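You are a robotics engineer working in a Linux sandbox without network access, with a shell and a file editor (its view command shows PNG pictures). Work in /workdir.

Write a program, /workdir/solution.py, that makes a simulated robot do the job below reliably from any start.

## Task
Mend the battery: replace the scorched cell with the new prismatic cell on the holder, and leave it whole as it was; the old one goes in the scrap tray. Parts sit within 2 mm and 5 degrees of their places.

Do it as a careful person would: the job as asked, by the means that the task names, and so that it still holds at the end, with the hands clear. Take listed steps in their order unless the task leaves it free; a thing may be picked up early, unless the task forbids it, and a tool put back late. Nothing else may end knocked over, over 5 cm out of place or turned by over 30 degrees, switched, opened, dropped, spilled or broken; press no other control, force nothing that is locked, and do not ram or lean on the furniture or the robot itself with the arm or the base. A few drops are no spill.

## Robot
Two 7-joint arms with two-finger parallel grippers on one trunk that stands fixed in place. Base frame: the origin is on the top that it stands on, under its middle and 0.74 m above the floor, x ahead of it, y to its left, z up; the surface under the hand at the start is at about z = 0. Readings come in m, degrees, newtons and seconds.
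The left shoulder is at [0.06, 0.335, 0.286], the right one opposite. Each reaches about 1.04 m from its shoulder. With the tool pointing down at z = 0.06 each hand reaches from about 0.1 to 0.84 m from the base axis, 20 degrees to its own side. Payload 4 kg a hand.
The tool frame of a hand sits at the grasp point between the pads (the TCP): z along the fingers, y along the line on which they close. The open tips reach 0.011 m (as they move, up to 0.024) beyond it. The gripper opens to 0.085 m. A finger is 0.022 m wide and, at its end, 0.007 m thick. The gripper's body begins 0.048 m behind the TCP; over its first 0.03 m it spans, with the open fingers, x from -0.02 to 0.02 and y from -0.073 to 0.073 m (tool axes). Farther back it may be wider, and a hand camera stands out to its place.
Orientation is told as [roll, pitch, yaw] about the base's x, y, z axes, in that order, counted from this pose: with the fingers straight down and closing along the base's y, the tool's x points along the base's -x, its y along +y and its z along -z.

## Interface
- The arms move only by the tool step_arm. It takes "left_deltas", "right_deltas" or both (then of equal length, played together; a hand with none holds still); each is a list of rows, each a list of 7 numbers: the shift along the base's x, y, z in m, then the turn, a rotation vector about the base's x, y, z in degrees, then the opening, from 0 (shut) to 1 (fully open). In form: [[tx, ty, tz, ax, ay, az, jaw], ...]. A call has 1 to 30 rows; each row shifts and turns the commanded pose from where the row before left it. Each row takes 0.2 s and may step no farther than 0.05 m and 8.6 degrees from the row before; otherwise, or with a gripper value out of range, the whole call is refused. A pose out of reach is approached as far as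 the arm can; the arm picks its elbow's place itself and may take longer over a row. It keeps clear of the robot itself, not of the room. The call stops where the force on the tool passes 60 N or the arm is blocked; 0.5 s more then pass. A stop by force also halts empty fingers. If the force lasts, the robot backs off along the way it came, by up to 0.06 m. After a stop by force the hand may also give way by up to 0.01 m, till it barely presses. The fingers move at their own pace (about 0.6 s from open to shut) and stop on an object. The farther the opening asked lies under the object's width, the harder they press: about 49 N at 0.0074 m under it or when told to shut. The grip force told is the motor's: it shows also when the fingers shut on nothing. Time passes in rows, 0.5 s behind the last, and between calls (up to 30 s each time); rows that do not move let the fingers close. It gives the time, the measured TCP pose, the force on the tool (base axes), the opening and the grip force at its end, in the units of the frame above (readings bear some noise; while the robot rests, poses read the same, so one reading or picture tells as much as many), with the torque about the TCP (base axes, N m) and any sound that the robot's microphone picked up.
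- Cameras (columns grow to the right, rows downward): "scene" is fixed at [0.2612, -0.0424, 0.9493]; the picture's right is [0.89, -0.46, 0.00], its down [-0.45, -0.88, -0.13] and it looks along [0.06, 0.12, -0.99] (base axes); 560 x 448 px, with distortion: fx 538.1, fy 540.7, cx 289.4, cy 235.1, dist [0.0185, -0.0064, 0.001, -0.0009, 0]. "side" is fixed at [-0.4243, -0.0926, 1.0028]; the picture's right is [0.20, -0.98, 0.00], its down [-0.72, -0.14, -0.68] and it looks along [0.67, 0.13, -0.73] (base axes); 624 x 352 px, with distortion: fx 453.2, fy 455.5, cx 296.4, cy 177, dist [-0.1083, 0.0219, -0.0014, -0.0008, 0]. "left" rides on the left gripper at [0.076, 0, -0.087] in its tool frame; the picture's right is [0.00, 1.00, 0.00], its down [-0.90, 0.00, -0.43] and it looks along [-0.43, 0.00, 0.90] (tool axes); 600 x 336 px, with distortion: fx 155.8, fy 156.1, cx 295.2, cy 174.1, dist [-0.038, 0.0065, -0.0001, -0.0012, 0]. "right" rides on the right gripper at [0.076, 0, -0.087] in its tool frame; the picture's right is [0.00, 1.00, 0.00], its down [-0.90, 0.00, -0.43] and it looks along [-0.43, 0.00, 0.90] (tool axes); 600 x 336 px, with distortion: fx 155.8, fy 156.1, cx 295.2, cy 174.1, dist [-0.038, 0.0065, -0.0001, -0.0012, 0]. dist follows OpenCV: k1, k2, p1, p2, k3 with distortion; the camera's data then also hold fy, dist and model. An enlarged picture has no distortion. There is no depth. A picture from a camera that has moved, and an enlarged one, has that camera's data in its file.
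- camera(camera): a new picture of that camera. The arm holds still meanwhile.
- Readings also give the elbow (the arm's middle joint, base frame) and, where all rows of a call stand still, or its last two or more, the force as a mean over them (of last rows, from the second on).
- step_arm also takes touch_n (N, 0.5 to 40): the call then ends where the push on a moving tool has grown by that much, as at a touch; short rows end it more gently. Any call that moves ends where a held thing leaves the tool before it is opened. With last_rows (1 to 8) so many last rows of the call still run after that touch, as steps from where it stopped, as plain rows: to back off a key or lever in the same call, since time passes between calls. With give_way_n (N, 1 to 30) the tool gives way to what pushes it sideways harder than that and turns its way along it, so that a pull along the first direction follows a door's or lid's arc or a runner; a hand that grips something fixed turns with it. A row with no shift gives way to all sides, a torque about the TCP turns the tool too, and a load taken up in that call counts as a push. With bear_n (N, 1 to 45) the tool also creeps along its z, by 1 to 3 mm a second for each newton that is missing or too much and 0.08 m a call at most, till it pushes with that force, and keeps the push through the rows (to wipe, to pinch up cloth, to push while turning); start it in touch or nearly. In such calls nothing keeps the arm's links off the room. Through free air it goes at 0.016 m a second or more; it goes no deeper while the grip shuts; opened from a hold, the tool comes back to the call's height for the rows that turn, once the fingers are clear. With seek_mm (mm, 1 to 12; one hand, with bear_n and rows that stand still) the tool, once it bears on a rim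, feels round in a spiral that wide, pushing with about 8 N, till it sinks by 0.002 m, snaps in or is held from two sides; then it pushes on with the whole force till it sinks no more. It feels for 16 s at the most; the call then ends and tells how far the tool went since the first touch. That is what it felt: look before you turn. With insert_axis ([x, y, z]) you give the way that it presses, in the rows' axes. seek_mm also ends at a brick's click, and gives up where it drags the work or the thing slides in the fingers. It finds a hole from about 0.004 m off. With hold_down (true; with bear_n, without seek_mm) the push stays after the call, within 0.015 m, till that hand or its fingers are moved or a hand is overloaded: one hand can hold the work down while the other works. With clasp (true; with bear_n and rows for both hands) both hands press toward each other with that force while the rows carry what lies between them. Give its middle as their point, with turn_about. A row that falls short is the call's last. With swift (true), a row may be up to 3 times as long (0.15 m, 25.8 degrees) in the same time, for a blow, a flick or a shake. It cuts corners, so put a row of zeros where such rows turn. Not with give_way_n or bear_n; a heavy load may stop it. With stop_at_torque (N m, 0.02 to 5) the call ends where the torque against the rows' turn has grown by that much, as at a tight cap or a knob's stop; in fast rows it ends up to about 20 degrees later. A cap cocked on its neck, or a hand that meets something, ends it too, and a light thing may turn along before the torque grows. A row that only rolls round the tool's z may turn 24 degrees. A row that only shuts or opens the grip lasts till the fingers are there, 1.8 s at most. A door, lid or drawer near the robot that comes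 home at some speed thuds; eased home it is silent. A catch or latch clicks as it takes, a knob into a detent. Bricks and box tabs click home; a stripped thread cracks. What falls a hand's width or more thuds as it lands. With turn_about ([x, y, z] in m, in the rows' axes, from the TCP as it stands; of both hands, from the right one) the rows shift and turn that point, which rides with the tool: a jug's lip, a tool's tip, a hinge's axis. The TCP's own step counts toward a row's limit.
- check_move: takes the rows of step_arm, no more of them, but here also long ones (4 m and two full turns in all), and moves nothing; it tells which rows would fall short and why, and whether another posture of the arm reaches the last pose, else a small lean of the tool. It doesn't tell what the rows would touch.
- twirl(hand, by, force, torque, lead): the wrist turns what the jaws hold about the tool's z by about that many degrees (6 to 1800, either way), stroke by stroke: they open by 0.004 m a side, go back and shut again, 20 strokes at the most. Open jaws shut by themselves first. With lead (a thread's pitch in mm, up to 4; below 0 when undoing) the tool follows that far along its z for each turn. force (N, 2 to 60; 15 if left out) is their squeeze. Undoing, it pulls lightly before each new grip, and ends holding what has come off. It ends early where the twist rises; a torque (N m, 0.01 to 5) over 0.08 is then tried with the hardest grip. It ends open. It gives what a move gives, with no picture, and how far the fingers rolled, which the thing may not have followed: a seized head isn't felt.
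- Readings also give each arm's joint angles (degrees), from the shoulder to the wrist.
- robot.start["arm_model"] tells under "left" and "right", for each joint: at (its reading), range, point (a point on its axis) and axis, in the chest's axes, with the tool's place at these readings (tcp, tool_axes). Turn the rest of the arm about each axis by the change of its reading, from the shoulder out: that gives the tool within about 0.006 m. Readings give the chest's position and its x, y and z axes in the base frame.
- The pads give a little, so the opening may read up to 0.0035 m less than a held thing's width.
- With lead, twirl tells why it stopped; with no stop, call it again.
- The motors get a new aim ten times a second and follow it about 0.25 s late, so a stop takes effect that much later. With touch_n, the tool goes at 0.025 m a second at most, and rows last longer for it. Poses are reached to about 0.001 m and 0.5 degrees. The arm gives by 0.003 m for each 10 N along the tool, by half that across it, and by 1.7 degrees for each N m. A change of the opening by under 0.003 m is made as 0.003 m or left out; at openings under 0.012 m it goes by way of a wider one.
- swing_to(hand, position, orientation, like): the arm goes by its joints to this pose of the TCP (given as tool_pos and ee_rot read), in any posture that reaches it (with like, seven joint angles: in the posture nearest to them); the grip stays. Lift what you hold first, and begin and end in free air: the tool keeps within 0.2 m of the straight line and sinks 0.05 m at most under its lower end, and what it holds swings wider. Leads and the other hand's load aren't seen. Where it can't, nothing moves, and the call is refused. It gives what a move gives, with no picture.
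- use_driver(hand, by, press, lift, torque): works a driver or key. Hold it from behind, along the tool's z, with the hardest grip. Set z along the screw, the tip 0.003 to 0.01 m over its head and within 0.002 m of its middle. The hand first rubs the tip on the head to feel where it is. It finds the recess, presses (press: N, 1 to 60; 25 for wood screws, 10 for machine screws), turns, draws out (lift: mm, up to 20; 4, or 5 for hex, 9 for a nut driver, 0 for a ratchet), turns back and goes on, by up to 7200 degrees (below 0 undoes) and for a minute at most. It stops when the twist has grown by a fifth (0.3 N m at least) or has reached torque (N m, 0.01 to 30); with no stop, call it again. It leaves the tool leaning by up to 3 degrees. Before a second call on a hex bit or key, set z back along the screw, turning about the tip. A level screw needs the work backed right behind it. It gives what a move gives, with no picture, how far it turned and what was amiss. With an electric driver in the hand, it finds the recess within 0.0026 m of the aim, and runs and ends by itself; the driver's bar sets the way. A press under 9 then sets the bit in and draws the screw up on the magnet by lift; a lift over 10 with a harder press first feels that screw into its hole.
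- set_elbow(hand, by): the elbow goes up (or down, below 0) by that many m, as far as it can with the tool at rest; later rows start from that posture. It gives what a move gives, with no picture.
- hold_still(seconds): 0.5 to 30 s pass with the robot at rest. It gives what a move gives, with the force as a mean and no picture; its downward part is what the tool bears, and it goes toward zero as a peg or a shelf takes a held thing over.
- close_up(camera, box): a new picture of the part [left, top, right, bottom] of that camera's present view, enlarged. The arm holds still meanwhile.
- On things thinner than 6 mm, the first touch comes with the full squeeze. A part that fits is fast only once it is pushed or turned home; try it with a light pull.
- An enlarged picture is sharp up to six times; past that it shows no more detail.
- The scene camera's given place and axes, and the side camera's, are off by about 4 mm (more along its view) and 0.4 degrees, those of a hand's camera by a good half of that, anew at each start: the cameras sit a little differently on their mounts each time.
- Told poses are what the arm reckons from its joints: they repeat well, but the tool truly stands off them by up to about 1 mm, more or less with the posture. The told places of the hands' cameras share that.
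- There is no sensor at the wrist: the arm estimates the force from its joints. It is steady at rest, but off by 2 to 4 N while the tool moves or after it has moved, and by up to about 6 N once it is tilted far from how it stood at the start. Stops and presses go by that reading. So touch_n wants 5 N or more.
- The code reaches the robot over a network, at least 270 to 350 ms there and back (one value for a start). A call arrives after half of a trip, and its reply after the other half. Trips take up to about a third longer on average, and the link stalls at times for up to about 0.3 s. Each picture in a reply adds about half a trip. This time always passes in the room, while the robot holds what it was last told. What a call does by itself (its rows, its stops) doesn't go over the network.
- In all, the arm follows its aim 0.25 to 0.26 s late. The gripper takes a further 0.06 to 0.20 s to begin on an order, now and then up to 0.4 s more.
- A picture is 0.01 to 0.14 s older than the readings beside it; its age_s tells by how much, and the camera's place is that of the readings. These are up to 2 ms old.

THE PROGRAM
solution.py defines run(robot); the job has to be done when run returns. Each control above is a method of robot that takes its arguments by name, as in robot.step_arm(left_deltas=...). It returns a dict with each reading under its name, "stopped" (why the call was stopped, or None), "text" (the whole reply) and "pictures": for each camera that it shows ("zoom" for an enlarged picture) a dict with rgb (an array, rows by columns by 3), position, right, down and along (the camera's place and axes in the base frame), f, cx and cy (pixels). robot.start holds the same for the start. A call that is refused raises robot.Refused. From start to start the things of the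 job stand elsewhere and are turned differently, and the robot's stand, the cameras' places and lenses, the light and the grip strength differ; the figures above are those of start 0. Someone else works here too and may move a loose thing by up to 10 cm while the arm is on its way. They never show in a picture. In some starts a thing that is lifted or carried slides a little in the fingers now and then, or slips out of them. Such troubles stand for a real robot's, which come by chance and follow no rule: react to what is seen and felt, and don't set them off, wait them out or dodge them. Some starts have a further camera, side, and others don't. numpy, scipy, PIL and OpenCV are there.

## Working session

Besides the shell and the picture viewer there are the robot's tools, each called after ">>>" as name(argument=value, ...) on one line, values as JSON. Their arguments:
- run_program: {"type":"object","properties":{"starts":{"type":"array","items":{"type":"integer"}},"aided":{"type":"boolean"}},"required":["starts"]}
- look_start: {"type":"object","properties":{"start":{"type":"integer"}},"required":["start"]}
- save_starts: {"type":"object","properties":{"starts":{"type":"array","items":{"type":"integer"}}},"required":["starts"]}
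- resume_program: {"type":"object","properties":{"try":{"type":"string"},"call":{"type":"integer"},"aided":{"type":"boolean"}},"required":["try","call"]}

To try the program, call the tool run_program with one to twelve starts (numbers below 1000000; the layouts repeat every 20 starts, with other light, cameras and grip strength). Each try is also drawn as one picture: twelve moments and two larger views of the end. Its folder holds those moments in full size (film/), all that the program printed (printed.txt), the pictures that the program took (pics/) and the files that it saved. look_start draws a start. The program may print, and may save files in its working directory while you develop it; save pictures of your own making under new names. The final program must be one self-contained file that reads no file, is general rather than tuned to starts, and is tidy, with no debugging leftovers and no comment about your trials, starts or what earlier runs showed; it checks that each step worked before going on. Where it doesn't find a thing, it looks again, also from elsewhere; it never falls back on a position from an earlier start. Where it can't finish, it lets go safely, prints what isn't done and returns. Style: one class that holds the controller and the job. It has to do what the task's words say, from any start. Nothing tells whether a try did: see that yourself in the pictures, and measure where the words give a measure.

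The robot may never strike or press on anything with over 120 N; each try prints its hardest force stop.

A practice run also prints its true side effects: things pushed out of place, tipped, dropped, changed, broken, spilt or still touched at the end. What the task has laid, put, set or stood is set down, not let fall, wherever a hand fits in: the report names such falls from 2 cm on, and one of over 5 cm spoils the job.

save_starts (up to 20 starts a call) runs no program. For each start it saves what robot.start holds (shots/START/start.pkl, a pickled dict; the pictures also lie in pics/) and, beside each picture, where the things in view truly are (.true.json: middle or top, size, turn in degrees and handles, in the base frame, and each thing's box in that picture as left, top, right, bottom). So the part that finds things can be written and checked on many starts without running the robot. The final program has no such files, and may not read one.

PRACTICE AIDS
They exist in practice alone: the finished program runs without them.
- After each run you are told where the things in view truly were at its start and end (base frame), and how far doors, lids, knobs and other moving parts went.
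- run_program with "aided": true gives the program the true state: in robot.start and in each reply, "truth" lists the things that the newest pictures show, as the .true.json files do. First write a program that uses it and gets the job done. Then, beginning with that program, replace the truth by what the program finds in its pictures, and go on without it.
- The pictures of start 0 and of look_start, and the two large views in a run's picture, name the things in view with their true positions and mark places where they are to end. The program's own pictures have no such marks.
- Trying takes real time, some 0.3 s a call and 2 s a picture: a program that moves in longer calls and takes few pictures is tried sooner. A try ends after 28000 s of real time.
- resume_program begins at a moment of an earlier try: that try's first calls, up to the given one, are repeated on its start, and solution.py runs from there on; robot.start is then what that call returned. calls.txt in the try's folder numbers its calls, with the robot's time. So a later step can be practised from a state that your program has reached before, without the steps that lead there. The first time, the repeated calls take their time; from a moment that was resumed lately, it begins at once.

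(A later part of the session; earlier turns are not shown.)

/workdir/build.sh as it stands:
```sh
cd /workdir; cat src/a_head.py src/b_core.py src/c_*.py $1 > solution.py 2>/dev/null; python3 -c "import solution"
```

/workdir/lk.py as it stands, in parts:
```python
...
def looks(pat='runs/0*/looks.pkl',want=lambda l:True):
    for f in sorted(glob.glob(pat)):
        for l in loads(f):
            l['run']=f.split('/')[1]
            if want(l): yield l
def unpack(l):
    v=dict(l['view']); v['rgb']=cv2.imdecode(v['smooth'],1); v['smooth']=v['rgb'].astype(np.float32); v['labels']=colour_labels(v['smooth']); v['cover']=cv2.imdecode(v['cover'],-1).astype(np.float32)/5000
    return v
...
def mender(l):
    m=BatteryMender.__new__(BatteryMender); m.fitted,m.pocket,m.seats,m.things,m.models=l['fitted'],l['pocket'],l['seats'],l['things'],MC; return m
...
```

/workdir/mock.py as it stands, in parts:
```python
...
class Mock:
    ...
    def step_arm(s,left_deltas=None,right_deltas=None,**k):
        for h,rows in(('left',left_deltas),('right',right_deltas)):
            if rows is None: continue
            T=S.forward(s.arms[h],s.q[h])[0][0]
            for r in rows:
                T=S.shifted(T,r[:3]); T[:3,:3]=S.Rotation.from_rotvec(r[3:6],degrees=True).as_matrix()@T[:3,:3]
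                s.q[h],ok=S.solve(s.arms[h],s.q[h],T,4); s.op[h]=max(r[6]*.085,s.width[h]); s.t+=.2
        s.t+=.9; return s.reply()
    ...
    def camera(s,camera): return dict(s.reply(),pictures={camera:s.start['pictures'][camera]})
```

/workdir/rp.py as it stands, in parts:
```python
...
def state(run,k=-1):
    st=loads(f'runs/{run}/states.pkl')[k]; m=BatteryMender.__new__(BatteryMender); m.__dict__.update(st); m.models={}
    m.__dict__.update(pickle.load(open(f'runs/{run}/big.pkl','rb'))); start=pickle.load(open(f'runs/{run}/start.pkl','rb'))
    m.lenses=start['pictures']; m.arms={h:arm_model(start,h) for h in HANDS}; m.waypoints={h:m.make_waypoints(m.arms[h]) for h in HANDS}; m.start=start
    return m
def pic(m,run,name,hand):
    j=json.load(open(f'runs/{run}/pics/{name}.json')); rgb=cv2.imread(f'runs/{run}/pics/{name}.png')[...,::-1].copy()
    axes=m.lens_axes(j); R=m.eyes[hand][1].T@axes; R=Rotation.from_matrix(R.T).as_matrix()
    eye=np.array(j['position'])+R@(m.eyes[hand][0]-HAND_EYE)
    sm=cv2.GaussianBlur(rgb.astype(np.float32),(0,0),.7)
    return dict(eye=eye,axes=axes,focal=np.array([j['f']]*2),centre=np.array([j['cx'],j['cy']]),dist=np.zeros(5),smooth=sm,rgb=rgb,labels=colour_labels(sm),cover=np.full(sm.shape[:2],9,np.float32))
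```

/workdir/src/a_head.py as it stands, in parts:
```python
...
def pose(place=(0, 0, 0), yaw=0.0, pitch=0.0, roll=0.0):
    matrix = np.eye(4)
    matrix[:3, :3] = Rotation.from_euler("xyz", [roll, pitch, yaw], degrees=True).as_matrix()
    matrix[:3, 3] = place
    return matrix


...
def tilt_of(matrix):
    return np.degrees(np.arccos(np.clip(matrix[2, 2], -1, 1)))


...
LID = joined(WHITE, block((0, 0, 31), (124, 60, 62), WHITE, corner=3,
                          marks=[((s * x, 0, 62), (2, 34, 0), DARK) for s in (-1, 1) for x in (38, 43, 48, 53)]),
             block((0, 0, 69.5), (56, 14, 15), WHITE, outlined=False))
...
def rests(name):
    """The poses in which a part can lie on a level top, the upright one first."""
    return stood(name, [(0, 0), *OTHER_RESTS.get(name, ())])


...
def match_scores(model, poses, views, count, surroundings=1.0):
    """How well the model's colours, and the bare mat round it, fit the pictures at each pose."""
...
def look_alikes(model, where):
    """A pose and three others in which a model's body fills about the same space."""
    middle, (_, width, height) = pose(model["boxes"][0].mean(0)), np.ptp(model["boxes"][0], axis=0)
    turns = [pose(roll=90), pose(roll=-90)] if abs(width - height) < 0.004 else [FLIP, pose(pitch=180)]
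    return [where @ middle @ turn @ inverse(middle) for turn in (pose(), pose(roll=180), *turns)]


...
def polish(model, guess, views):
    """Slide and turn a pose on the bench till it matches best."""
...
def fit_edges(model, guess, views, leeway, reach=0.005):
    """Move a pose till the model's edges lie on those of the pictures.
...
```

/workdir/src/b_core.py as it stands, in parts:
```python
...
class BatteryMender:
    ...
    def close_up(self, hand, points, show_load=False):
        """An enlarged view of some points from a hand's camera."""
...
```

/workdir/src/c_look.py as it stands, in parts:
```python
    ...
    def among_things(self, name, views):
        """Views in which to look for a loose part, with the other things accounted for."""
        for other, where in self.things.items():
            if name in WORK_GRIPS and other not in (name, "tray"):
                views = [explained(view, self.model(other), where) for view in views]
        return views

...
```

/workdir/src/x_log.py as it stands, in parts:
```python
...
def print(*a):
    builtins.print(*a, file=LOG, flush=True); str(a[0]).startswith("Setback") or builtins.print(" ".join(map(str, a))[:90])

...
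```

```bash
cd /workdir && cat src/x_log.py src/x_res.py; cat res.txt; cat src/x_lid.py
```

```text
# ---- dev logging
import pickle, traceback, os, builtins
BIG = ("room", "bench", "elbow_room")
np.set_printoptions(precision=1, suppress=True, linewidth=200)
_fit = fit_edges
SH = []
LOG = open("log.txt", "w")
def fit_edges(*a, **k):
    r = _fit(*a, **k); SH.append(round(float(r[1]), 2)); return r
def print(*a):
    builtins.print(*a, file=LOG, flush=True); str(a[0]).startswith("Setback") or builtins.print(" ".join(map(str, a))[:90])

class Logged(BatteryMender):
    n = 0
    recent = []
    def say(s, *a): builtins.print("[%d %.0fs]" % (s.n, s.state["clock"]), *a, file=LOG, flush=True)
    def call(s, control, **k):
        s.n += 1
        r = super().call(control, **k)
        hd = [l for l in s.state["text"].splitlines() if l.startswith("heard")]
        if (r and "as much as was asked" not in r) or hd: s.say("   ", control, "STOPPED:" if r else "", (r or "")[:110], hd)
        return r
    def close_up(s, *a, **k):
        s.lastview = super().close_up(*a, **k); s.recent.append(s.lastview); del s.recent[:-2]; return s.lastview
    def pack(s, v):
        v = dict(v); v["smooth"] = cv2.imencode(".jpg", v["smooth"].round().astype(np.uint8), [1, 97])[1]; del v["labels"]
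        v["cover"] = cv2.imencode(".png", (v["cover"] * 5000).astype(np.uint16))[1]; return v
    def dump(s, kind, name, **k):
        with open("looks.pkl", "ab") as f:
            pickle.dump(dict(k, kind=kind, name=name, n=s.n, view=s.pack(s.lastview), fitted=set(s.fitted), pocket=s.pocket, seats=dict(s.seats), things=dict(s.things), truth=s.state.get("truth")), f)
    def err(s, name, T):
        best = None
        for t in s.state.get("truth") or []:
            if "centre" not in t or {"battery": "case", "new cell": "prismatic", "old cell": "scorched"}.get(name, name) not in t["name"] or (name == "battery" and "lid" in t["name"]): continue
            c = carry(T, (CASE if name == "battery" else MODELS[name])["bounds"]).mean(0); d = (c - t["centre"]) * 1000
            sym = 180 if name in ("lid", "tray") or (name == "battery" and "lid" in s.fitted) else 360
            if best is None or np.linalg.norm(d) < best[0]:
                dy = (yaw_of(T) - t["yaw"] + sym / 2) % sym - sym / 2
                best = np.linalg.norm(d), "d%s yaw%.1f tilt%.1f/%.1f%s" % (d, dy, tilt_of(T), t.get("tilt", 0), " BAD" if np.linalg.norm(d[:2]) > 3.5 or abs(dy) > 2.5 and tilt_of(T) < 20 or abs(tilt_of(T) - t.get("tilt", 0)) > 5 else "")
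    def measure_near(s, name, guess, view):
        SH.clear(); r = super().measure_near(name, guess, view); s.dump("look", name, guess=guess, lean=False, result=r)
        s.say("look", name, SH, "NONE " + str(s.err(name, guess)) if r is None else "moved %.1f %s" % (1000 * apart(guess, r)[0], s.err(name, r)))
        return r
    def inspect(s, name, guess):
        SH.clear(); s.recent.clear(); r = super().inspect(name, guess)
        if s.recent: s.dump("inspect", name, guess=guess, result=r, views=[s.pack(v) for v in s.recent])
        s.say("inspect", name, guess[:3, 3] * 1000, SH, "NONE " + str(s.err(name, guess)) if r is None else s.err(name, r))
        return r
    def push_clear(s, name):
        s.say("push_clear", name); super().push_clear(name); s.say("pushed", name not in s.things)
    def look_at_load(s, h):
        SH.clear(); name, before = s.load[h]
        r = super().look_at_load(h); s.dump("load", name, tool=s.tool(h), held=before, result=s.load[h][1])
        s.say("load", h, name, SH, "" if r else "NONE", "slid", 1000 * (s.load[h][1] - before)[:3, 3], turn_between(before, s.load[h][1]), s.err(name, s.tool(h) @ s.load[h][1]))
        return r
    def close_on(s, h, name, w):
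        try: super().close_on(h, name, w)
        finally: s.say("close", h, name, "%.1f" % (1000 * s.opening(h)), "lean %.0f" % tilt_of(s.tool(h) @ DOWN), np.array(s.state[h + "_force"]), s.state[h + "_finger_force"])
    def rows(s, h, rows, **k):
        try: return super().rows(h, rows, **k)
        finally:
            if len(rows) < 9 and np.abs(np.array(rows)[:, :2]).max() == 0 and s.load[h]:
                s.say("    z", h, "%.1f" % (1000 * s.tool(h)[2, 3]), np.array(s.state[h + "_force"]), np.array(s.state[OTHER[h] + "_force"]))
    def lower(s, h, t, f):
        r = super().lower(h, t, f); s.say("lower", h, s.load[h][0], "%.1f" % (1000 * r), 1000 * (s.tool(h) - t)[:2, 3], np.array(s.state[h + "_force"]), "at %.2f %.2f" % tuple(t[:2, 3])); return r
    def attempt(s, step, *a):
        s.say("==", step.__name__, *a, {k: "%.3f %.3f %.0f" % (*v[:2, 3], yaw_of(v)) for k, v in s.things.items()} if step.__name__ == "take_off" and a == ("lid",) else "", s.pocket if step.__name__ == "scrap_old_cell" else "")
        return super().attempt(step, *a)
    def find_again(s, name, *a):
        try: super().find_again(name, *a)
        finally: s.say("find_again", name, "on seat" if name in s.fitted else name in s.things and (s.things[name][:3, 3] * 1000, round(tilt_of(s.things[name])), s.neighbours(name, 0.02), s.err(name, s.things[name])),
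                       "TRUE", [(t["centre"], t["yaw"], t.get("tilt", 0)) for t in s.state.get("truth") or [] if "centre" in t and {"new cell": "prismatic", "old cell": "scorched"}.get(name, name) in t["name"]])
    def recover(s):
        if s.room is not None:
            if not os.path.exists("big.pkl"):
                pickle.dump({k: getattr(s, k) for k in BIG}, open("big.pkl", "wb"))
            with open("states.pkl", "ab") as f:
                pickle.dump({k: v for k, v in vars(s).items() if k not in BIG + ("robot", "state", "lastview", "models", "waypoints", "arms", "lenses")} | {"n": s.n, "state": {k: v for k, v in s.state.items() if k not in ("pictures", "arm_model")}}, f)
        super().recover()
    def nudge_plan(s, *a):
        r = super().nudge_plan(*a); s.say("nudge", r[0] if r[0] is None else r[0] * (1000, 1000, 1)); return r

def run(robot):
    m = Logged(robot)
    pickle.dump(dict(robot.start), open("start.pkl", "wb"))
    try: m.mend()
    except Exception: builtins.print(traceback.format_exc()); builtins.print(traceback.format_exc(), file=LOG, flush=True)

class Proxy:
    def __init__(s, robot, start): s.robot, s.start = robot, start
    def __getattr__(s, k): return getattr(s.robot, k)
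def loads(f):
    L = []; f = open(f, "rb")
    while True:
        try: L.append(pickle.load(f))
        except EOFError: return L
def run(robot):
    name, n, first = open("/workdir/res.txt").read().split()
    d = "/workdir/runs/" + name + "/"
    start = pickle.load(open(d + "start.pkl", "rb")); pickle.dump(start, open("start.pkl", "wb"))
    m = Logged(Proxy(robot, start))
    st = [s for s in loads(d + "states.pkl") if s["n"] == int(n)][0]
    m.state.update(st.pop("state")); m.state.update(robot.start); vars(m).update(st); vars(m).update(pickle.load(open(d + "big.pkl", "rb")))
    steps = [(m.take_off, "lid"), (m.take_off, "bridge"), (m.find_scorched_cell,), (m.scrap_old_cell,), (m.fit, "new cell"), (m.fit, "bridge"), (m.fit, "lid"), (m.clear_hands,)]
    try:
        a, b = map(int, first.split(":"))
        for step in steps[a:b]:
            if not m.attempt(*step): print("Not done", step); break
    except Exception: builtins.print(traceback.format_exc()); builtins.print(traceback.format_exc(), file=LOG, flush=True)
026_start34 335 6:7

class PartTest(Logged):
    """practice only: drops the lid in odd ways and fits it again"""
    def toss(s, name, kind):
        if name in s.fitted: s.pull(name)
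        if not s.carrier(name): return
        hand = s.carrier(name); held = s.load[hand][1]; d = s.dice
        for _ in range(400):
            p = MAP_PLACES[s.elbow_room > 0.09]; p = p[d.integers(len(p))]
            if np.linalg.norm(p - s.things["battery"][:2, 3]) > 0.3: continue
            turn = {"side": (0, 62), "end": (68, 0), "high": (d.uniform(-30, 30), 62)}[kind]; sign = d.choice((-1, 1))
            place = pose((*p, 0.16 if kind == "high" else 0.03), d.uniform(0, 360)) @ stood(name, [(sign * turn[0], sign * turn[1])])[0]
            way = s.plan(hand, [raised(place @ inverse(held), 0.06), place @ inverse(held)], 0.05, (), (name, held))
            if way and min(s.gaps_round(name, raised(place, -0.03)).values()) > 0.015: break
        else: return
        s.begin(way); s.move(hand, way.poses[1:]); s.say("DROP", name, kind, place[:3, 3] * 1000)
        s.load[hand] = None; s.last_seen[name] = place; s.fallen.add(name)
        s.set_jaw(hand, 0.06); s.rows(hand, [np.zeros(6)] * 3); s.move(hand, [backed(s.tool(hand), 0.05)])
    def mend(s):
        s.dice = np.random.default_rng(int(s.robot.start["pictures"]["scene"]["rgb"].sum()) % 2**31)
        s.attempt(s.survey)
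        for kind in ("side", "high", "end"):
            s.attempt(s.toss, "lid", kind)
            if not s.attempt(s.fit, "lid"): return print("Not done", kind)
            print("mended", kind)
        s.attempt(s.clear_hands)
def run(robot):
    m = PartTest(robot)
    pickle.dump(dict(robot.start), open("start.pkl", "wb"))
    try: m.mend()
    except Exception: builtins.print(traceback.format_exc()); builtins.print(traceback.format_exc(), file=LOG, flush=True)
```

```bash
cd /workdir && cp solution.py /workdir/old/solution_v031.py && cat > solution.py <<'E'
import numpy as np
def run(robot):
    s = robot.start
    def show(s): print(s["left_tool_pos"], s["left_ee_rot"], s["left_opening"], s["left_finger_force"], s["left_force"])
    show(s)
    for j in (0.0, 0.0):
        s = robot.step_arm(left_deltas=[[0,0,0,0,0,0,j]]*2); show(s)
    robot.camera(camera="left")
    robot.close_up(camera="left", box=[200,120,400,300])
    robot.close_up(camera="scene", box=[60,70,200,180])
    robot.close_up(camera="side", box=[60,40,300,200])
E
```

```text
(no output)
```

>>> resume_program(try="032_start55", call=372, aided=true)

```text
start 55: the program ran to its end; ended at 747 s after 6 calls; force stops 0; side effects: none; picture: runs/033_start55/film.png
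truly, at the start (base frame, m): battery case middle [0.242, -0.14, 0.031], turned -76.0 degrees; prismatic cell middle [0.141, -0.09, 0.044], turned -101.0 degrees; battery case lid middle [0.242, -0.14, 0.087], turned -76.0 degrees; scrap tray top [0.25, 0.17, 0.004], turned -90.0 degrees; leaflet middle [0.508, -0.111, 0.133], turned -74.0 degrees; seal bin middle [0.56, -0.63, 0.025], turned -90.0 degrees; holder middle [0.23, -0.32, 0.011], turned -90.0 degrees; scrap tray middle [0.25, 0.17, 0.015], turned -90.0 degrees
truly, at the end (base frame, m): battery case middle [0.251, -0.141, 0.031], turned -79.0 degrees; prismatic cell middle [0.243, -0.1, 0.048], turned -79.0 degrees; prismatic cell middle [0.248, -0.128, 0.048], turned 101.0 degrees; prismatic cell middle [0.253, -0.155, 0.048], turned -79.0 degrees; prismatic cell middle [0.259, -0.182, 0.048], turned 101.0 degrees; contact bridge middle [0.251, -0.141, 0.095], turned -79.0 degrees; battery case lid middle [0.448, 0.269, 0.03], turned -28.0 degrees; scorched cell middle [0.251, 0.171, 0.048], turned 90.0 degrees; scrap tray top [0.25, 0.17, 0.004], turned -90.0 degrees; tag bin middle [0.56, 0.43, 0.025], turned -90.0 degrees; scrap tray middle [0.25, 0.17, 0.015], turned -90.0 degrees; holder middle [0.23, -0.32, 0.011], turned -90.0 degrees; seal bin middle [0.56, -0.63, 0.025], turned -90.0 degrees; leaflet middle [0.508, -0.111, 0.133], turned -74.0 degrees
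[0.4429, 0.2595, 0.0839] [0.0, -0.1, 151.5] 0.0364 0.1 [-0.5, -0.4, 0.1]
[0.443, 0.2595, 0.0839] [0.0, -0.1, 151.5] 0.0 37.4 [-0.3, -0.6, 0.2]
[0.443, 0.2595, 0.084] [0.0, -0.1, 151.5] 0.0 37.9 [-0.3, -0.6, 0.2]
```

```bash
cd /workdir && sh build.sh && sed -n 470,512p src/a_head.py; cat lk.py; cat t.py; cat rp.py; ls runs/030_start0; cat runs/032_start55/pics/408_zoom.json
```

```text
        cv2.circle(cover, pixel, size, depths[index] + 0.006, -1)
    labels = view["labels"].copy()
    for colour in set(model["spots"][:, 6]):
        labels[(cv2.dilate((expected == colour).astype(np.uint8), np.ones((5, 5))) > 0) & (labels == colour)] += KNOWN
    return dict(view, labels=labels, cover=np.minimum(view["cover"], cover))


def agreements():
    """How well a label that is seen (column; the last is for unseen) speaks for a colour of a model (row)."""
    table = np.c_[1.2 * np.eye(KNOWN) - 0.2, 1.2 * np.eye(KNOWN) - 1, np.zeros(KNOWN)]
    table[:, GREEN], table[WHITE, GREY], table[GREY, [GREY, WHITE, DARK]] = -1, 0, 0.7
    return table


def match_scores(model, poses, views, count, surroundings=1.0):
    """How well the model's colours, and the bare mat round it, fit the pictures at each pose."""
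    rng, table = np.random.default_rng(0), agreements()
    spots = model["spots"][rng.permutation(len(model["spots"]))[:count]]
    low, high = model["bounds"]
    halo = rng.uniform(low - 0.03, high + 0.03, (20 * count, 3))
    gap = box_distance(model["bounds"], halo)
    halo = halo[(gap > 0.004) & (gap < 0.016)][:count // 2]
    total, weight = np.zeros(len(poses)), np.zeros(len(poses))
    for view in views:
        eye = carry(inverse(poses), view["eye"][None])
        sight = eye - spots[:, :3]
        facing = np.maximum((sight * spots[:, 3:6]).sum(-1) / np.linalg.norm(sight, axis=-1), 1e-9)
        seen = labels_at(view, carry(poses, spots[:, :3]))
        inner = (table[spots[:, 6].astype(int), seen] * facing).sum(1) / facing.sum(1)
        shown = ((seen >= 0) * facing).sum(1) / facing.sum(1)
        around = labels_at(view, carry(poses, halo))
        clear = (around >= 0) & ~box_hides(model["bounds"], halo, eye)
        outer = (clear * ((around == model["colour"]) + 0.25 * ~is_bare(around))).sum(1) / (clear.sum(1) + 1)
        total += inner - surroundings * shown * outer
        weight += shown
    return total / (weight + 0.3)


def is_bare(labels):
    return (labels == GREEN) | (labels >= KNOWN)


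def sinking(model, poses, solid):
"""offline bench on saved looks"""
import glob,pickle,sys,time
from dv import PAL,save,sheet,eul
import solution as S
from solution import *
np.set_printoptions(precision=2,suppress=True,linewidth=200)
def loads(f):
    L=[]; f=open(f,'rb')
    while True:
        try: L.append(pickle.load(f))
        except EOFError: return L
def looks(pat='runs/0*/looks.pkl',want=lambda l:True):
    for f in sorted(glob.glob(pat)):
        for l in loads(f):
            l['run']=f.split('/')[1]
            if want(l): yield l
def unpack(l):
    v=dict(l['view']); v['rgb']=cv2.imdecode(v['smooth'],1); v['smooth']=v['rgb'].astype(np.float32); v['labels']=colour_labels(v['smooth']); v['cover']=cv2.imdecode(v['cover'],-1).astype(np.float32)/5000
    return v
def overlay(model,T,v,im=None):
    im=v['rgb'].copy() if im is None else im
    pts,ac,pix,sc=S.find_edges(model,T,v,.001,False); uv=project(v,carry(T,pts))[0]
    for a,b,c,s in zip(uv,pix,ac,sc):
        ok=np.isfinite(b[0]) and abs((a-b)@c)/s<.0006
        cv2.circle(im,tuple(np.rint(a*16).astype(int)),14,(0,255,255) if ok else (255,0,255),-1,cv2.LINE_AA,4)
    return im
def mender(l):
    m=BatteryMender.__new__(BatteryMender); m.fitted,m.pocket,m.seats,m.things,m.models=l['fitted'],l['pocket'],l['seats'],l['things'],MC; return m
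MC={}
def err(l,T):
    name=l['name']; best=None
    for t in l['truth'] or []:
        if "centre" not in t or {"battery":"case","new cell":"prismatic","old cell":"scorched"}.get(name,name) not in t["name"] or (name=="battery" and "lid" in t["name"]): continue
        c=carry(T,(CASE if name=="battery" else MODELS[name])["bounds"]).mean(0); d=(c-t["centre"])*1000
        sym=180 if name in("lid","tray") or (name=="battery" and "lid" in l['fitted']) else 360
        if best is None or np.linalg.norm(d)<np.linalg.norm(best[:3]):
            best=np.r_[d,(yaw_of(T)-t["yaw"]+sym/2)%sym-sym/2 if tilt_of(T)<20 else 0,tilt_of(T)-t.get("tilt",0)]
    return best
def label(im,s): cv2.putText(im,s,(4,14),0,.45,(255,255,0),1,cv2.LINE_AA); return im
from lk import *
import collections
_f=S.fit_edges; SH=[]
def fe(*a,**k):
    r=_f(*a,**k); SH.append(round(float(r[1]),2)); return r
S.fit_edges=fe
E=collections.defaultdict(list)
for l in looks(want=lambda l:l['kind']==sys.argv[1]):
    v=unpack(l); SH.clear(); m=mender(l)
    if l['kind']=='load': T=S.fit_in_hand(MODELS[l['name']],l['tool'],l['held'],v); G=l['tool']@l['held']; old=l['tool']@l['result']
    else: T=m.measure_near(l['name'],l['guess'],v); G=l['guess']; old=l['result']
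    e=err(l,T) if T is not None else None
    sc=match_scores(m.model(l['name']),(G if T is None else T)[None],[v],400,0)[0]
    if e is not None: E[l['name']].append(np.r_[e,max(SH),sc])
    if e is None or np.linalg.norm(e[:3])>3.5 or abs(e[3])>2 or abs(e[4])>2.5 or max(SH)<.45 or sc<.2: print(l['run'],l['n'],l['name'],SH,'sc %.2f'%sc,'err',e,'| guess',err(l,G),'| old',old is not None and err(l,old),flush=True)
for k,e in E.items(): e=np.array(e); print(k,len(e),'rms',np.sqrt((e[:,:5]**2).mean(0)),'share',np.percentile(e[:,5],[0,10,50]),'score',np.percentile(e[:,6],[0,10,50]))
"""rebuild views from a run's saved pictures"""
from lk import *
import json,os
def state(run,k=-1):
    st=loads(f'runs/{run}/states.pkl')[k]; m=BatteryMender.__new__(BatteryMender); m.__dict__.update(st); m.models={}
    m.__dict__.update(pickle.load(open(f'runs/{run}/big.pkl','rb'))); start=pickle.load(open(f'runs/{run}/start.pkl','rb'))
    m.lenses=start['pictures']; m.arms={h:arm_model(start,h) for h in HANDS}; m.waypoints={h:m.make_waypoints(m.arms[h]) for h in HANDS}; m.start=start
    return m
def pic(m,run,name,hand):
    j=json.load(open(f'runs/{run}/pics/{name}.json')); rgb=cv2.imread(f'runs/{run}/pics/{name}.png')[...,::-1].copy()
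    axes=m.lens_axes(j); R=m.eyes[hand][1].T@axes; R=Rotation.from_matrix(R.T).as_matrix()
    eye=np.array(j['position'])+R@(m.eyes[hand][0]-HAND_EYE)
    sm=cv2.GaussianBlur(rgb.astype(np.float32),(0,0),.7)
    return dict(eye=eye,axes=axes,focal=np.array([j['f']]*2),centre=np.array([j['cx'],j['cy']]),dist=np.zeros(5),smooth=sm,rgb=rgb,labels=colour_labels(sm),cover=np.full(sm.shape[:2],9,np.float32))
big.pkl
calls.txt
film
film.png
log.txt
looks.pkl
pics
printed.txt
solution.py
start.pkl
states.pkl
{"position": [0.4773, 0.2472, 0.233], "right": [-0.4719, -0.8816, -0.0022], "down": [-0.796, 0.425, 0.431], "along": [-0.3789, 0.2051, -0.9024], "f": 227.4, "cx": 309.9, "cy": 269.3, "age_s": 0.024}
```

```bash
cd /workdir && sh build.sh src/x_log.py && python3 - <<'E'
from lk import *
import collections
c=collections.Counter()
for l in looks(want=lambda l:l['name']=='lid' and l['kind'] in('inspect','look')):
    t=[t for t in l['truth'] or [] if 'lid' in t['name'] and 'centre' in t]
    c[l['kind'], t and round(t[0].get('tilt',0)/30)*30 or 0, bool(t)]+=1
print(c)
E
```

```text
Counter({('look', 0, True): 71, ('look', 90, True): 28, ('inspect', 90, True): 8, ('inspec
```

>>> run_program(starts=[55], aided=true)

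```text
start 55: the program ran to its end; ended at 664 s after 366 calls; force stops 0; side effects: none; picture: runs/034_start55/film.png
truly, at the start (base frame, m): battery case middle [0.242, -0.14, 0.031], turned -76.0 degrees; prismatic cell middle [0.141, -0.09, 0.044], turned -101.0 degrees; battery case lid middle [0.242, -0.14, 0.087], turned -76.0 degrees; scrap tray top [0.25, 0.17, 0.004], turned -90.0 degrees; leaflet middle [0.508, -0.111, 0.133], turned -74.0 degrees; seal bin middle [0.56, -0.63, 0.025], turned -90.0 degrees; holder middle [0.23, -0.32, 0.011], turned -90.0 degrees; scrap tray middle [0.25, 0.17, 0.015], turned -90.0 degrees
truly, at the end (base frame, m): battery case middle [0.248, -0.142, 0.031], turned -78.0 degrees; prismatic cell middle [0.239, -0.101, 0.048], turned -78.0 degrees; prismatic cell middle [0.244, -0.128, 0.048], turned 102.0 degrees; prismatic cell middle [0.251, -0.156, 0.048], turned -78.0 degrees; prismatic cell middle [0.256, -0.183, 0.048], turned 102.0 degrees; contact bridge middle [0.248, -0.142, 0.095], turned -78.0 degrees; battery case lid middle [0.248, -0.142, 0.087], turned -78.0 degrees; scorched cell middle [0.251, 0.17, 0.048], turned 90.0 degrees; scrap tray top [0.25, 0.17, 0.004], turned -90.0 degrees; scrap tray middle [0.25, 0.17, 0.015], turned -90.0 degrees; tag bin middle [0.56, 0.43, 0.025], turned -90.0 degrees; holder middle [0.23, -0.32, 0.011], turned -90.0 degrees; seal bin middle [0.56, -0.63, 0.025], turned -90.0 degrees
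The battery is mended.
```

```bash
cd /workdir && sh build.sh && cat > lidtw.py <<'E'
from rp import *
import collections
m=state('034_start55')
CASES=[]
true55=None
vs=[pic(m,'032_start55',n,'left') for n in ('408_zoom','410_zoom')]
g=pose((0.448,0.269,0),-28)@rests('lid')[3]
g=min((pose((0.448,0.269,0),-28+a)@r for a in (0,180) for r in rests('lid')[3:4]),key=lambda T:-match_scores(LID,T[None],vs,400)[0])
g=polish(LID,g,vs)[1]
CASES.append(('55 inspect',vs,g,90))
for n in ('414_zoom','427_zoom','454_zoom'):
    v=pic(m,'032_start55',n,'left'); CASES.append(('55 '+n,[v],polish(LID,g,[v])[1],90))
for l in looks(want=lambda l:l['name']=='lid' and l['kind'] in('inspect','look') and l['result'] is not None):
    t=[t for t in l['truth'] or [] if 'lid' in t['name'] and 'centre' in t]
    if not t: continue
    vs=[unpack({'view':v}) for v in l['views']] if l['kind']=='inspect' else [unpack(l)]
    CASES.append((f"{l['run']} {l['n']} {l['kind']}",mender(l).among_things('lid',vs),l['result'],t[0].get('tilt',0)))
def twin_fits(vs,g):
    out=[]
    for guess in look_alikes(LID,g):
        spin=np.abs(guess[:3,:3].T); leeway=np.r_[spin@(0.005,0.005,0.002),spin@(0.02,0.02,5)]
        out.append(fit_edges(LID,guess,vs,leeway))
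    return out
if __name__=='__main__':
  for name,vs,g,tilt in CASES:
    if 'look' in name and tilt<10 and hash(name)%5: continue
    r=twin_fits(vs,g)
    sc=np.array([match_scores(LID,w[None],vs,400,0)[0] for w,_,_ in r]); tot=np.array([np.log(h+.01)+s/2 for _,s,h in r])+sc
    print(name,'true tilt %.0f believed %.0f'%(tilt,tilt_of(g)),'tilts',[round(tilt_of(w)) for w,_,_ in r],'share',np.array([s for _,s,_ in r]),'hits',[int(h) for *_,h in r],'sc',sc,'margin %.2f'%(tot[0]-tot[1:].max()),flush=True)
E
OMP_NUM_THREADS=1 python3 lidtw.py
```

```text
55 inspect true tilt 90 believed 90 tilts [90, 90, 180, 0] share [0.76 0.76 0.79 0.79] hits [214, 213, 220, 220] sc [0.86 0.72 0.62 0.81] margin 0.01
55 414_zoom true tilt 90 believed 90 tilts [90, 90, 180, 0] share [0.55 0.55 0.58 0.57] hits [78, 78, 82, 81] sc [0.74 0.54 0.51 0.64] margin 0.05
55 427_zoom true tilt 90 believed 90 tilts [90, 90, 180, 0] share [0.6  0.6  0.67 0.67] hits [134, 134, 130, 129] sc [0.73 0.59 0.52 0.68] margin 0.06
55 454_zoom true tilt 90 believed 90 tilts [90, 90, 180, 0] share [0.57 0.57 0.49 0.49] hits [82, 82, 70, 70] sc [0.73 0.56 0.55 0.68] margin 0.18
018_start14 89 look true tilt 0 believed 0 tilts [0, 180, 90, 90] share [0.99 0.97 0.96 0.96] hits [245, 132, 132, 132] sc [0.75 0.54 0.64 0.59] margin 0.74
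018_start14 279 look true tilt 0 believed 0 tilts [0, 180, 90, 90] share [0.95 0.9  0.89 0.89] hits [237, 101, 99, 99] sc [0.74 0.53 0.6  0.55] margin 1.04
022_start20 65 look true tilt 144 believed 147 tilts [147, 33, 57, 123] share [0.95 0.92 0.59 0.69] hits [211, 223, 112, 153] sc [0.64 0.61 0.49 0.49] margin -0.01
022_start20 267 look true tilt 144 believed 147 tilts [147, 33, 57, 123] share [0.93 0.91 0.64 0.68] hits [207, 210, 121, 151] sc [0.64 0.66 0.54 0.52] margin -0.03
022_start20 276 look true tilt 144 believed 147 tilts [147, 33, 57, 123] share [0.95 0.91 0.84 0.84] hits [159, 165, 143, 143] sc [0.54 0.42 0.29 0.28] margin 0.10
022_start20 298 look true tilt 90 believed 90 tilts [90, 90, 90, 90] share [0.68 0.68 0.92 0.92] hits [53, 53, 73, 73] sc [0.55 0.72 0.75 0.63] margin -0.64
022_start20 313 look true tilt 90 believed 90 tilts [90, 90, 90, 90] share [1.   1.   0.67 0.67] hits [80, 80, 53, 53] sc [0.73 0.75 0.62 0.62] margin -0.02
022_start20 321 look true tilt 90 believed 90 tilts [90, 90, 90, 90] share [0.84 0.76 0.55 0.51] hits [263, 169, 121, 113] sc [0.63 0.69 0.55 0.58] margin 0.42
022_start22 70 look true tilt 0 believed 0 tilts [0, 180, 90, 90] share [1. 1. 1. 1.] hits [240, 136, 136, 137] sc [0.74 0.54 0.64 0.57] margin 0.67
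022_start32 272 look true tilt 0 believed 0 tilts [0, 180, 90, 90] share [1.   1.   0.84 0.84] hits [346, 168, 143, 143] sc [0.76 0.54 0.61 0.56] margin 0.94
022_start33 358 look true tilt 0 believed 0 tilts [0, 180, 90, 90] share [0.98 0.96 0.97 0.98] hits [232, 100, 98, 98] sc [0.72 0.54 0.59 0.53] margin 1.00
025_start25 151 look true tilt 90 believed 90 tilts [90, 90, 2, 178] share [0.76 0.76 0.62 0.62] hits [129, 130, 104, 105] sc [0.75 0.68 0.67 0.54] margin 0.06
025_start25 368 look true tilt 144 believed 144 tilts [144, 36, 54, 126] share [0.88 0.87 0.63 0.63] hits [147, 147, 107, 107] sc [0.54 0.64 0.52 0.56] margin -0.09
025_start25 453 look true tilt 90 believed 90 tilts [90, 90, 90, 90] share [0.95 0.93 0.68 0.66] hits [276, 206, 150, 147] sc [0.73 0.62 0.67 0.69] margin 0.42
025_start30 292 look true tilt 0 believed 0 tilts [0, 180, 90, 90] share [0.9  0.94 0.95 0.95] hits [279, 102, 101, 101] sc [0.75 0.54 0.59 0.53] margin 1.14
025_start31 84 look true tilt 0 believed 0 tilts [0, 180, 90, 90] share [1.   0.99 1.   1.  ] hits [273, 135, 136, 136] sc [0.76 0.54 0.61 0.58] margin 0.85
026_start34 358 look true tilt 0 believed 90 tilts [90, 90, 180, 0] share [0.84 0.84 1.   1.  ] hits [143, 143, 168, 309] sc [0.6  0.57 0.54 0.74] margin -0.99
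026_start34 415 look true tilt 90 believed 90 tilts [90, 90, 0, 180] share [0.85 0.85 0.57 0.55] hits [84, 84, 49, 47] sc [0.77 0.77 0.75 0.73] margin -0.00
026_start34 505 look true tilt 90 believed 90 tilts [90, 90, 178, 2] share [0.09 0.09 0.09 0.09] hits [42, 42, 44, 43] sc [0.56 0.41 0.51 0.29] margin -0.00
026_start34 510 look true tilt 90 believed 90 tilts [90, 90, 0, 180] share [0.85 0.85 0.75 0.77] hits [188, 188, 159, 171] sc [0.7  0.65 0.57 0.54] margin 0.05
026_start34 518 look true tilt 90 believed 90 tilts [90, 90, 180, 0] share [0.66 0.66 0.71 0.71] hits [112, 112, 120, 120] sc [0.76 0.59 0.54 0.72] margin -0.05
026_start34 553 look true tilt 0 believed 0 tilts [0, 180, 90, 90] share [1.   1.   0.59 0.58] hits [343, 207, 122, 121] sc [0.75 0.57 0.58 0.56] margin 0.69
027_start34 343 inspect true tilt 0 believed 0 tilts [0, 180, 90, 90] share [0.86 0.87 0.81 0.81] hits [335, 293, 274, 275] sc [0.81 0.61 0.67 0.71] margin 0.33
028_start36 355 look true tilt 0 believed 0 tilts [0, 180, 90, 90] share [0.98 0.97 0.94 0.94] hits [260, 105, 102, 102] sc [0.73 0.54 0.57 0.55] margin 1.10
030_start0 111 inspect true tilt 0 believed 0 tilts [0, 180, 90, 90] share [0.89 0.98 0.6  0.6 ] hits [534, 272, 170, 170] sc [0.86 0.62 0.69 0.51] margin 0.87
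030_start0 115 look true tilt 0 believed 0 tilts [0, 180, 90, 90] share [0.99 0.96 0.96 0.96] hits [288, 101, 99, 99] sc [0.73 0.53 0.58 0.5 ] margin 1.24
030_start0 206 inspect true tilt 90 believed 95 tilts [95, 85, 175, 5] share [0.66 0.66 0.55 0.55] hits [185, 185, 153, 152] sc [0.83 0.57 0.58 0.76] margin 0.26
030_start0 213 look true tilt 90 believed 90 tilts [90, 90, 0, 180] share [0.71 0.24 0.29 0.24] hits [314, 43, 44, 43] sc [0.26 0.57 0.14 0.07] margin 1.91
030_start0 226 look true tilt 90 believed 90 tilts [90, 90, 0, 180] share [0.79 0.26 0.36 0.36] hits [311, 43, 50, 48] sc [0.44 0.57 0.28 0.2 ] margin 2.11
030_start0 239 look true tilt 90 believed 90 tilts [90, 90, 0, 180] share [0.81 0.31 0.38 0.37] hits [319, 45, 52, 49] sc [0.44 0.57 0.28 0.2 ] margin 2.07
030_start0 252 look true tilt 90 believed 90 tilts [90, 90, 0, 180] share [0.81 0.28 0.38 0.38] hits [318, 45, 51, 50] sc [0.45 0.55 0.27 0.17] margin 2.12
030_start0 265 look true tilt 90 believed 90 tilts [90, 90, 0, 180] share [0.58 0.05 0.05 0.05] hits [265, 16, 20, 20] sc [0.26 0.55 0.22 0.09] margin 2.79
030_start0 278 look true tilt 90 believed 90 tilts [90, 90, 0, 180] share [0.82 0.56 0.56 0.56] hits [279, 112, 111, 111] sc [0.7  0.74 0.66 0.51] margin 1.01
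030_start0 384 inspect true tilt 90 believed 90 tilts [90, 90, 90, 90] share [0.76 0.77 0.55 0.54] hits [121, 122, 87, 86] sc [0.85 0.69 0.66 0.73] margin 0.15
030_start0 388 look true tilt 90 believed 90 tilts [90, 90, 90, 90] share [0.97 0.97 0.5  0.5 ] hits [103, 103, 53, 53] sc [0.77 0.77 0.63 0.62] margin -0.00
030_start13 87 inspect true tilt 0 believed 2 tilts [2, 178, 91, 89] share [0.86 0.81 0.82 0.81] hits [239, 174, 180, 179] sc [0.81 0.61 0.74 0.6 ] margin 0.38
030_start13 91 look true tilt 0 believed 0 tilts [0, 180, 90, 90] share [0.98 0.95 0.94 0.94] hits [219, 104, 102, 103] sc [0.74 0.54 0.62 0.57] margin 0.91
030_start13 109 inspect true tilt 0 believed 0 tilts [0, 180, 90, 90] share [0.79 0.79 0.8  0.81] hits [219, 221, 227, 228] sc [0.81 0.62 0.76 0.64] margin 0.00
030_start13 113 look true tilt 0 believed 0 tilts [0, 180, 90, 90] share [0.98 0.97 0.97 0.97] hits [220, 103, 101, 101] sc [0.72 0.53 0.61 0.52] margin 0.89
030_start13 179 look true tilt 0 believed 0 tilts [0, 180, 90, 90] share [1.   1.   0.84 0.84] hits [306, 168, 143, 143] sc [0.63 0.32 0.49 0.48] margin 0.91
030_start13 240 inspect true tilt 90 believed 90 tilts [90, 90, 0, 180] share [0.76 0.76 0.58 0.58] hits [257, 257, 162, 162] sc [0.85 0.72 0.81 0.59] margin 0.13
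030_start13 325 look true tilt 90 believed 90 tilts [90, 90, 0, 180] share [0.69 0.68 0.43 0.44] hits [153, 152, 100, 97] sc [0.7  0.58 0.64 0.61] margin 0.14
030_start13 352 inspect true tilt 90 believed 90 tilts [90, 90, 180, 0] share [0.77 0.77 0.68 0.68] hits [262, 262, 190, 188] sc [0.85 0.73 0.61 0.81] margin 0.13
030_start13 362 look true tilt 90 believed 90 tilts [90, 90, 0, 180] share [0.85 0.56 0.56 0.56] hits [276, 112, 110, 110] sc [0.7  0.74 0.65 0.51] margin 1.00
030_start13 468 inspect true tilt 90 believed 90 tilts [90, 90, 86, 94] share [0.77 0.77 0.56 0.55] hits [144, 143, 103, 102] sc [0.81 0.74 0.7  0.71] margin 0.07
030_start13 472 look true tilt 90 believed 90 tilts [90, 90, 90, 90] share [0.83 0.75 0.58 0.59] hits [258, 167, 129, 131] sc [0.7  0.63 0.64 0.64] margin 0.54
030_start46 87 inspect true tilt 0 believed 0 tilts [0, 180, 90, 90] share [1.   1.   0.79 0.79] hits [486, 278, 223, 224] sc [0.84 0.62 0.57 0.69] margin 0.78
030_start46 102 inspect true tilt 0 believed 0 tilts [0, 180, 90, 90] share [1.   1.   0.79 0.79] hits [439, 278, 224, 224] sc [0.84 0.61 0.6  0.7 ] margin 0.68
030_start46 209 inspect true tilt 90 believed 90 tilts [90, 90, 0, 180] share [0.84 0.83 0.73 0.73] hits [236, 235, 203, 202] sc [0.86 0.77 0.81 0.62] margin 0.10
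030_start46 219 look true tilt 90 believed 90 tilts [90, 90, 0, 180] share [0.66 0.66 0.71 0.71] hits [112, 112, 120, 120] sc [0.77 0.72 0.68 0.52] margin -0.00
030_start46 242 look true tilt 90 believed 90 tilts [90, 90, 0, 180] share [0.65 0.65 0.7  0.7 ] hits [111, 110, 117, 117] sc [0.77 0.65 0.64 0.49] margin 0.05
030_start46 248 look true tilt 90 believed 90 tilts [90, 90, 0, 180] share [0.96 0.68 0.32 0.32] hits [411, 150, 129, 129] sc [0.77 0.71 0.7  0.6 ] margin 1.21
030_start46 278 look true tilt 0 believed 0 tilts [0, 180, 90, 90] share [0.98 0.96 0.94 0.94] hits [235, 101, 99, 99] sc [0.72 0.54 0.62 0.56] margin 0.98
030_start46 357 inspect true tilt 90 believed 95 tilts [95, 85, 90, 90] share [0.9  0.9  0.51 0.51] hits [147, 149, 94, 94] sc [0.81 0.68 0.61 0.75] margin 0.11
030_start46 364 look true tilt 90 believed 95 tilts [95, 85, 90, 90] share [0.88 0.88 0.6  0.6 ] hits [93, 93, 64, 64] sc [0.73 0.77 0.49 0.69] margin -0.04
034_start55 117 look true tilt 0 believed 0 tilts [0, 180, 90, 90] share [1. 1. 1. 1.] hits [288, 142, 143, 143] sc [0.77 0.55 0.6  0.57] margin 0.87
```

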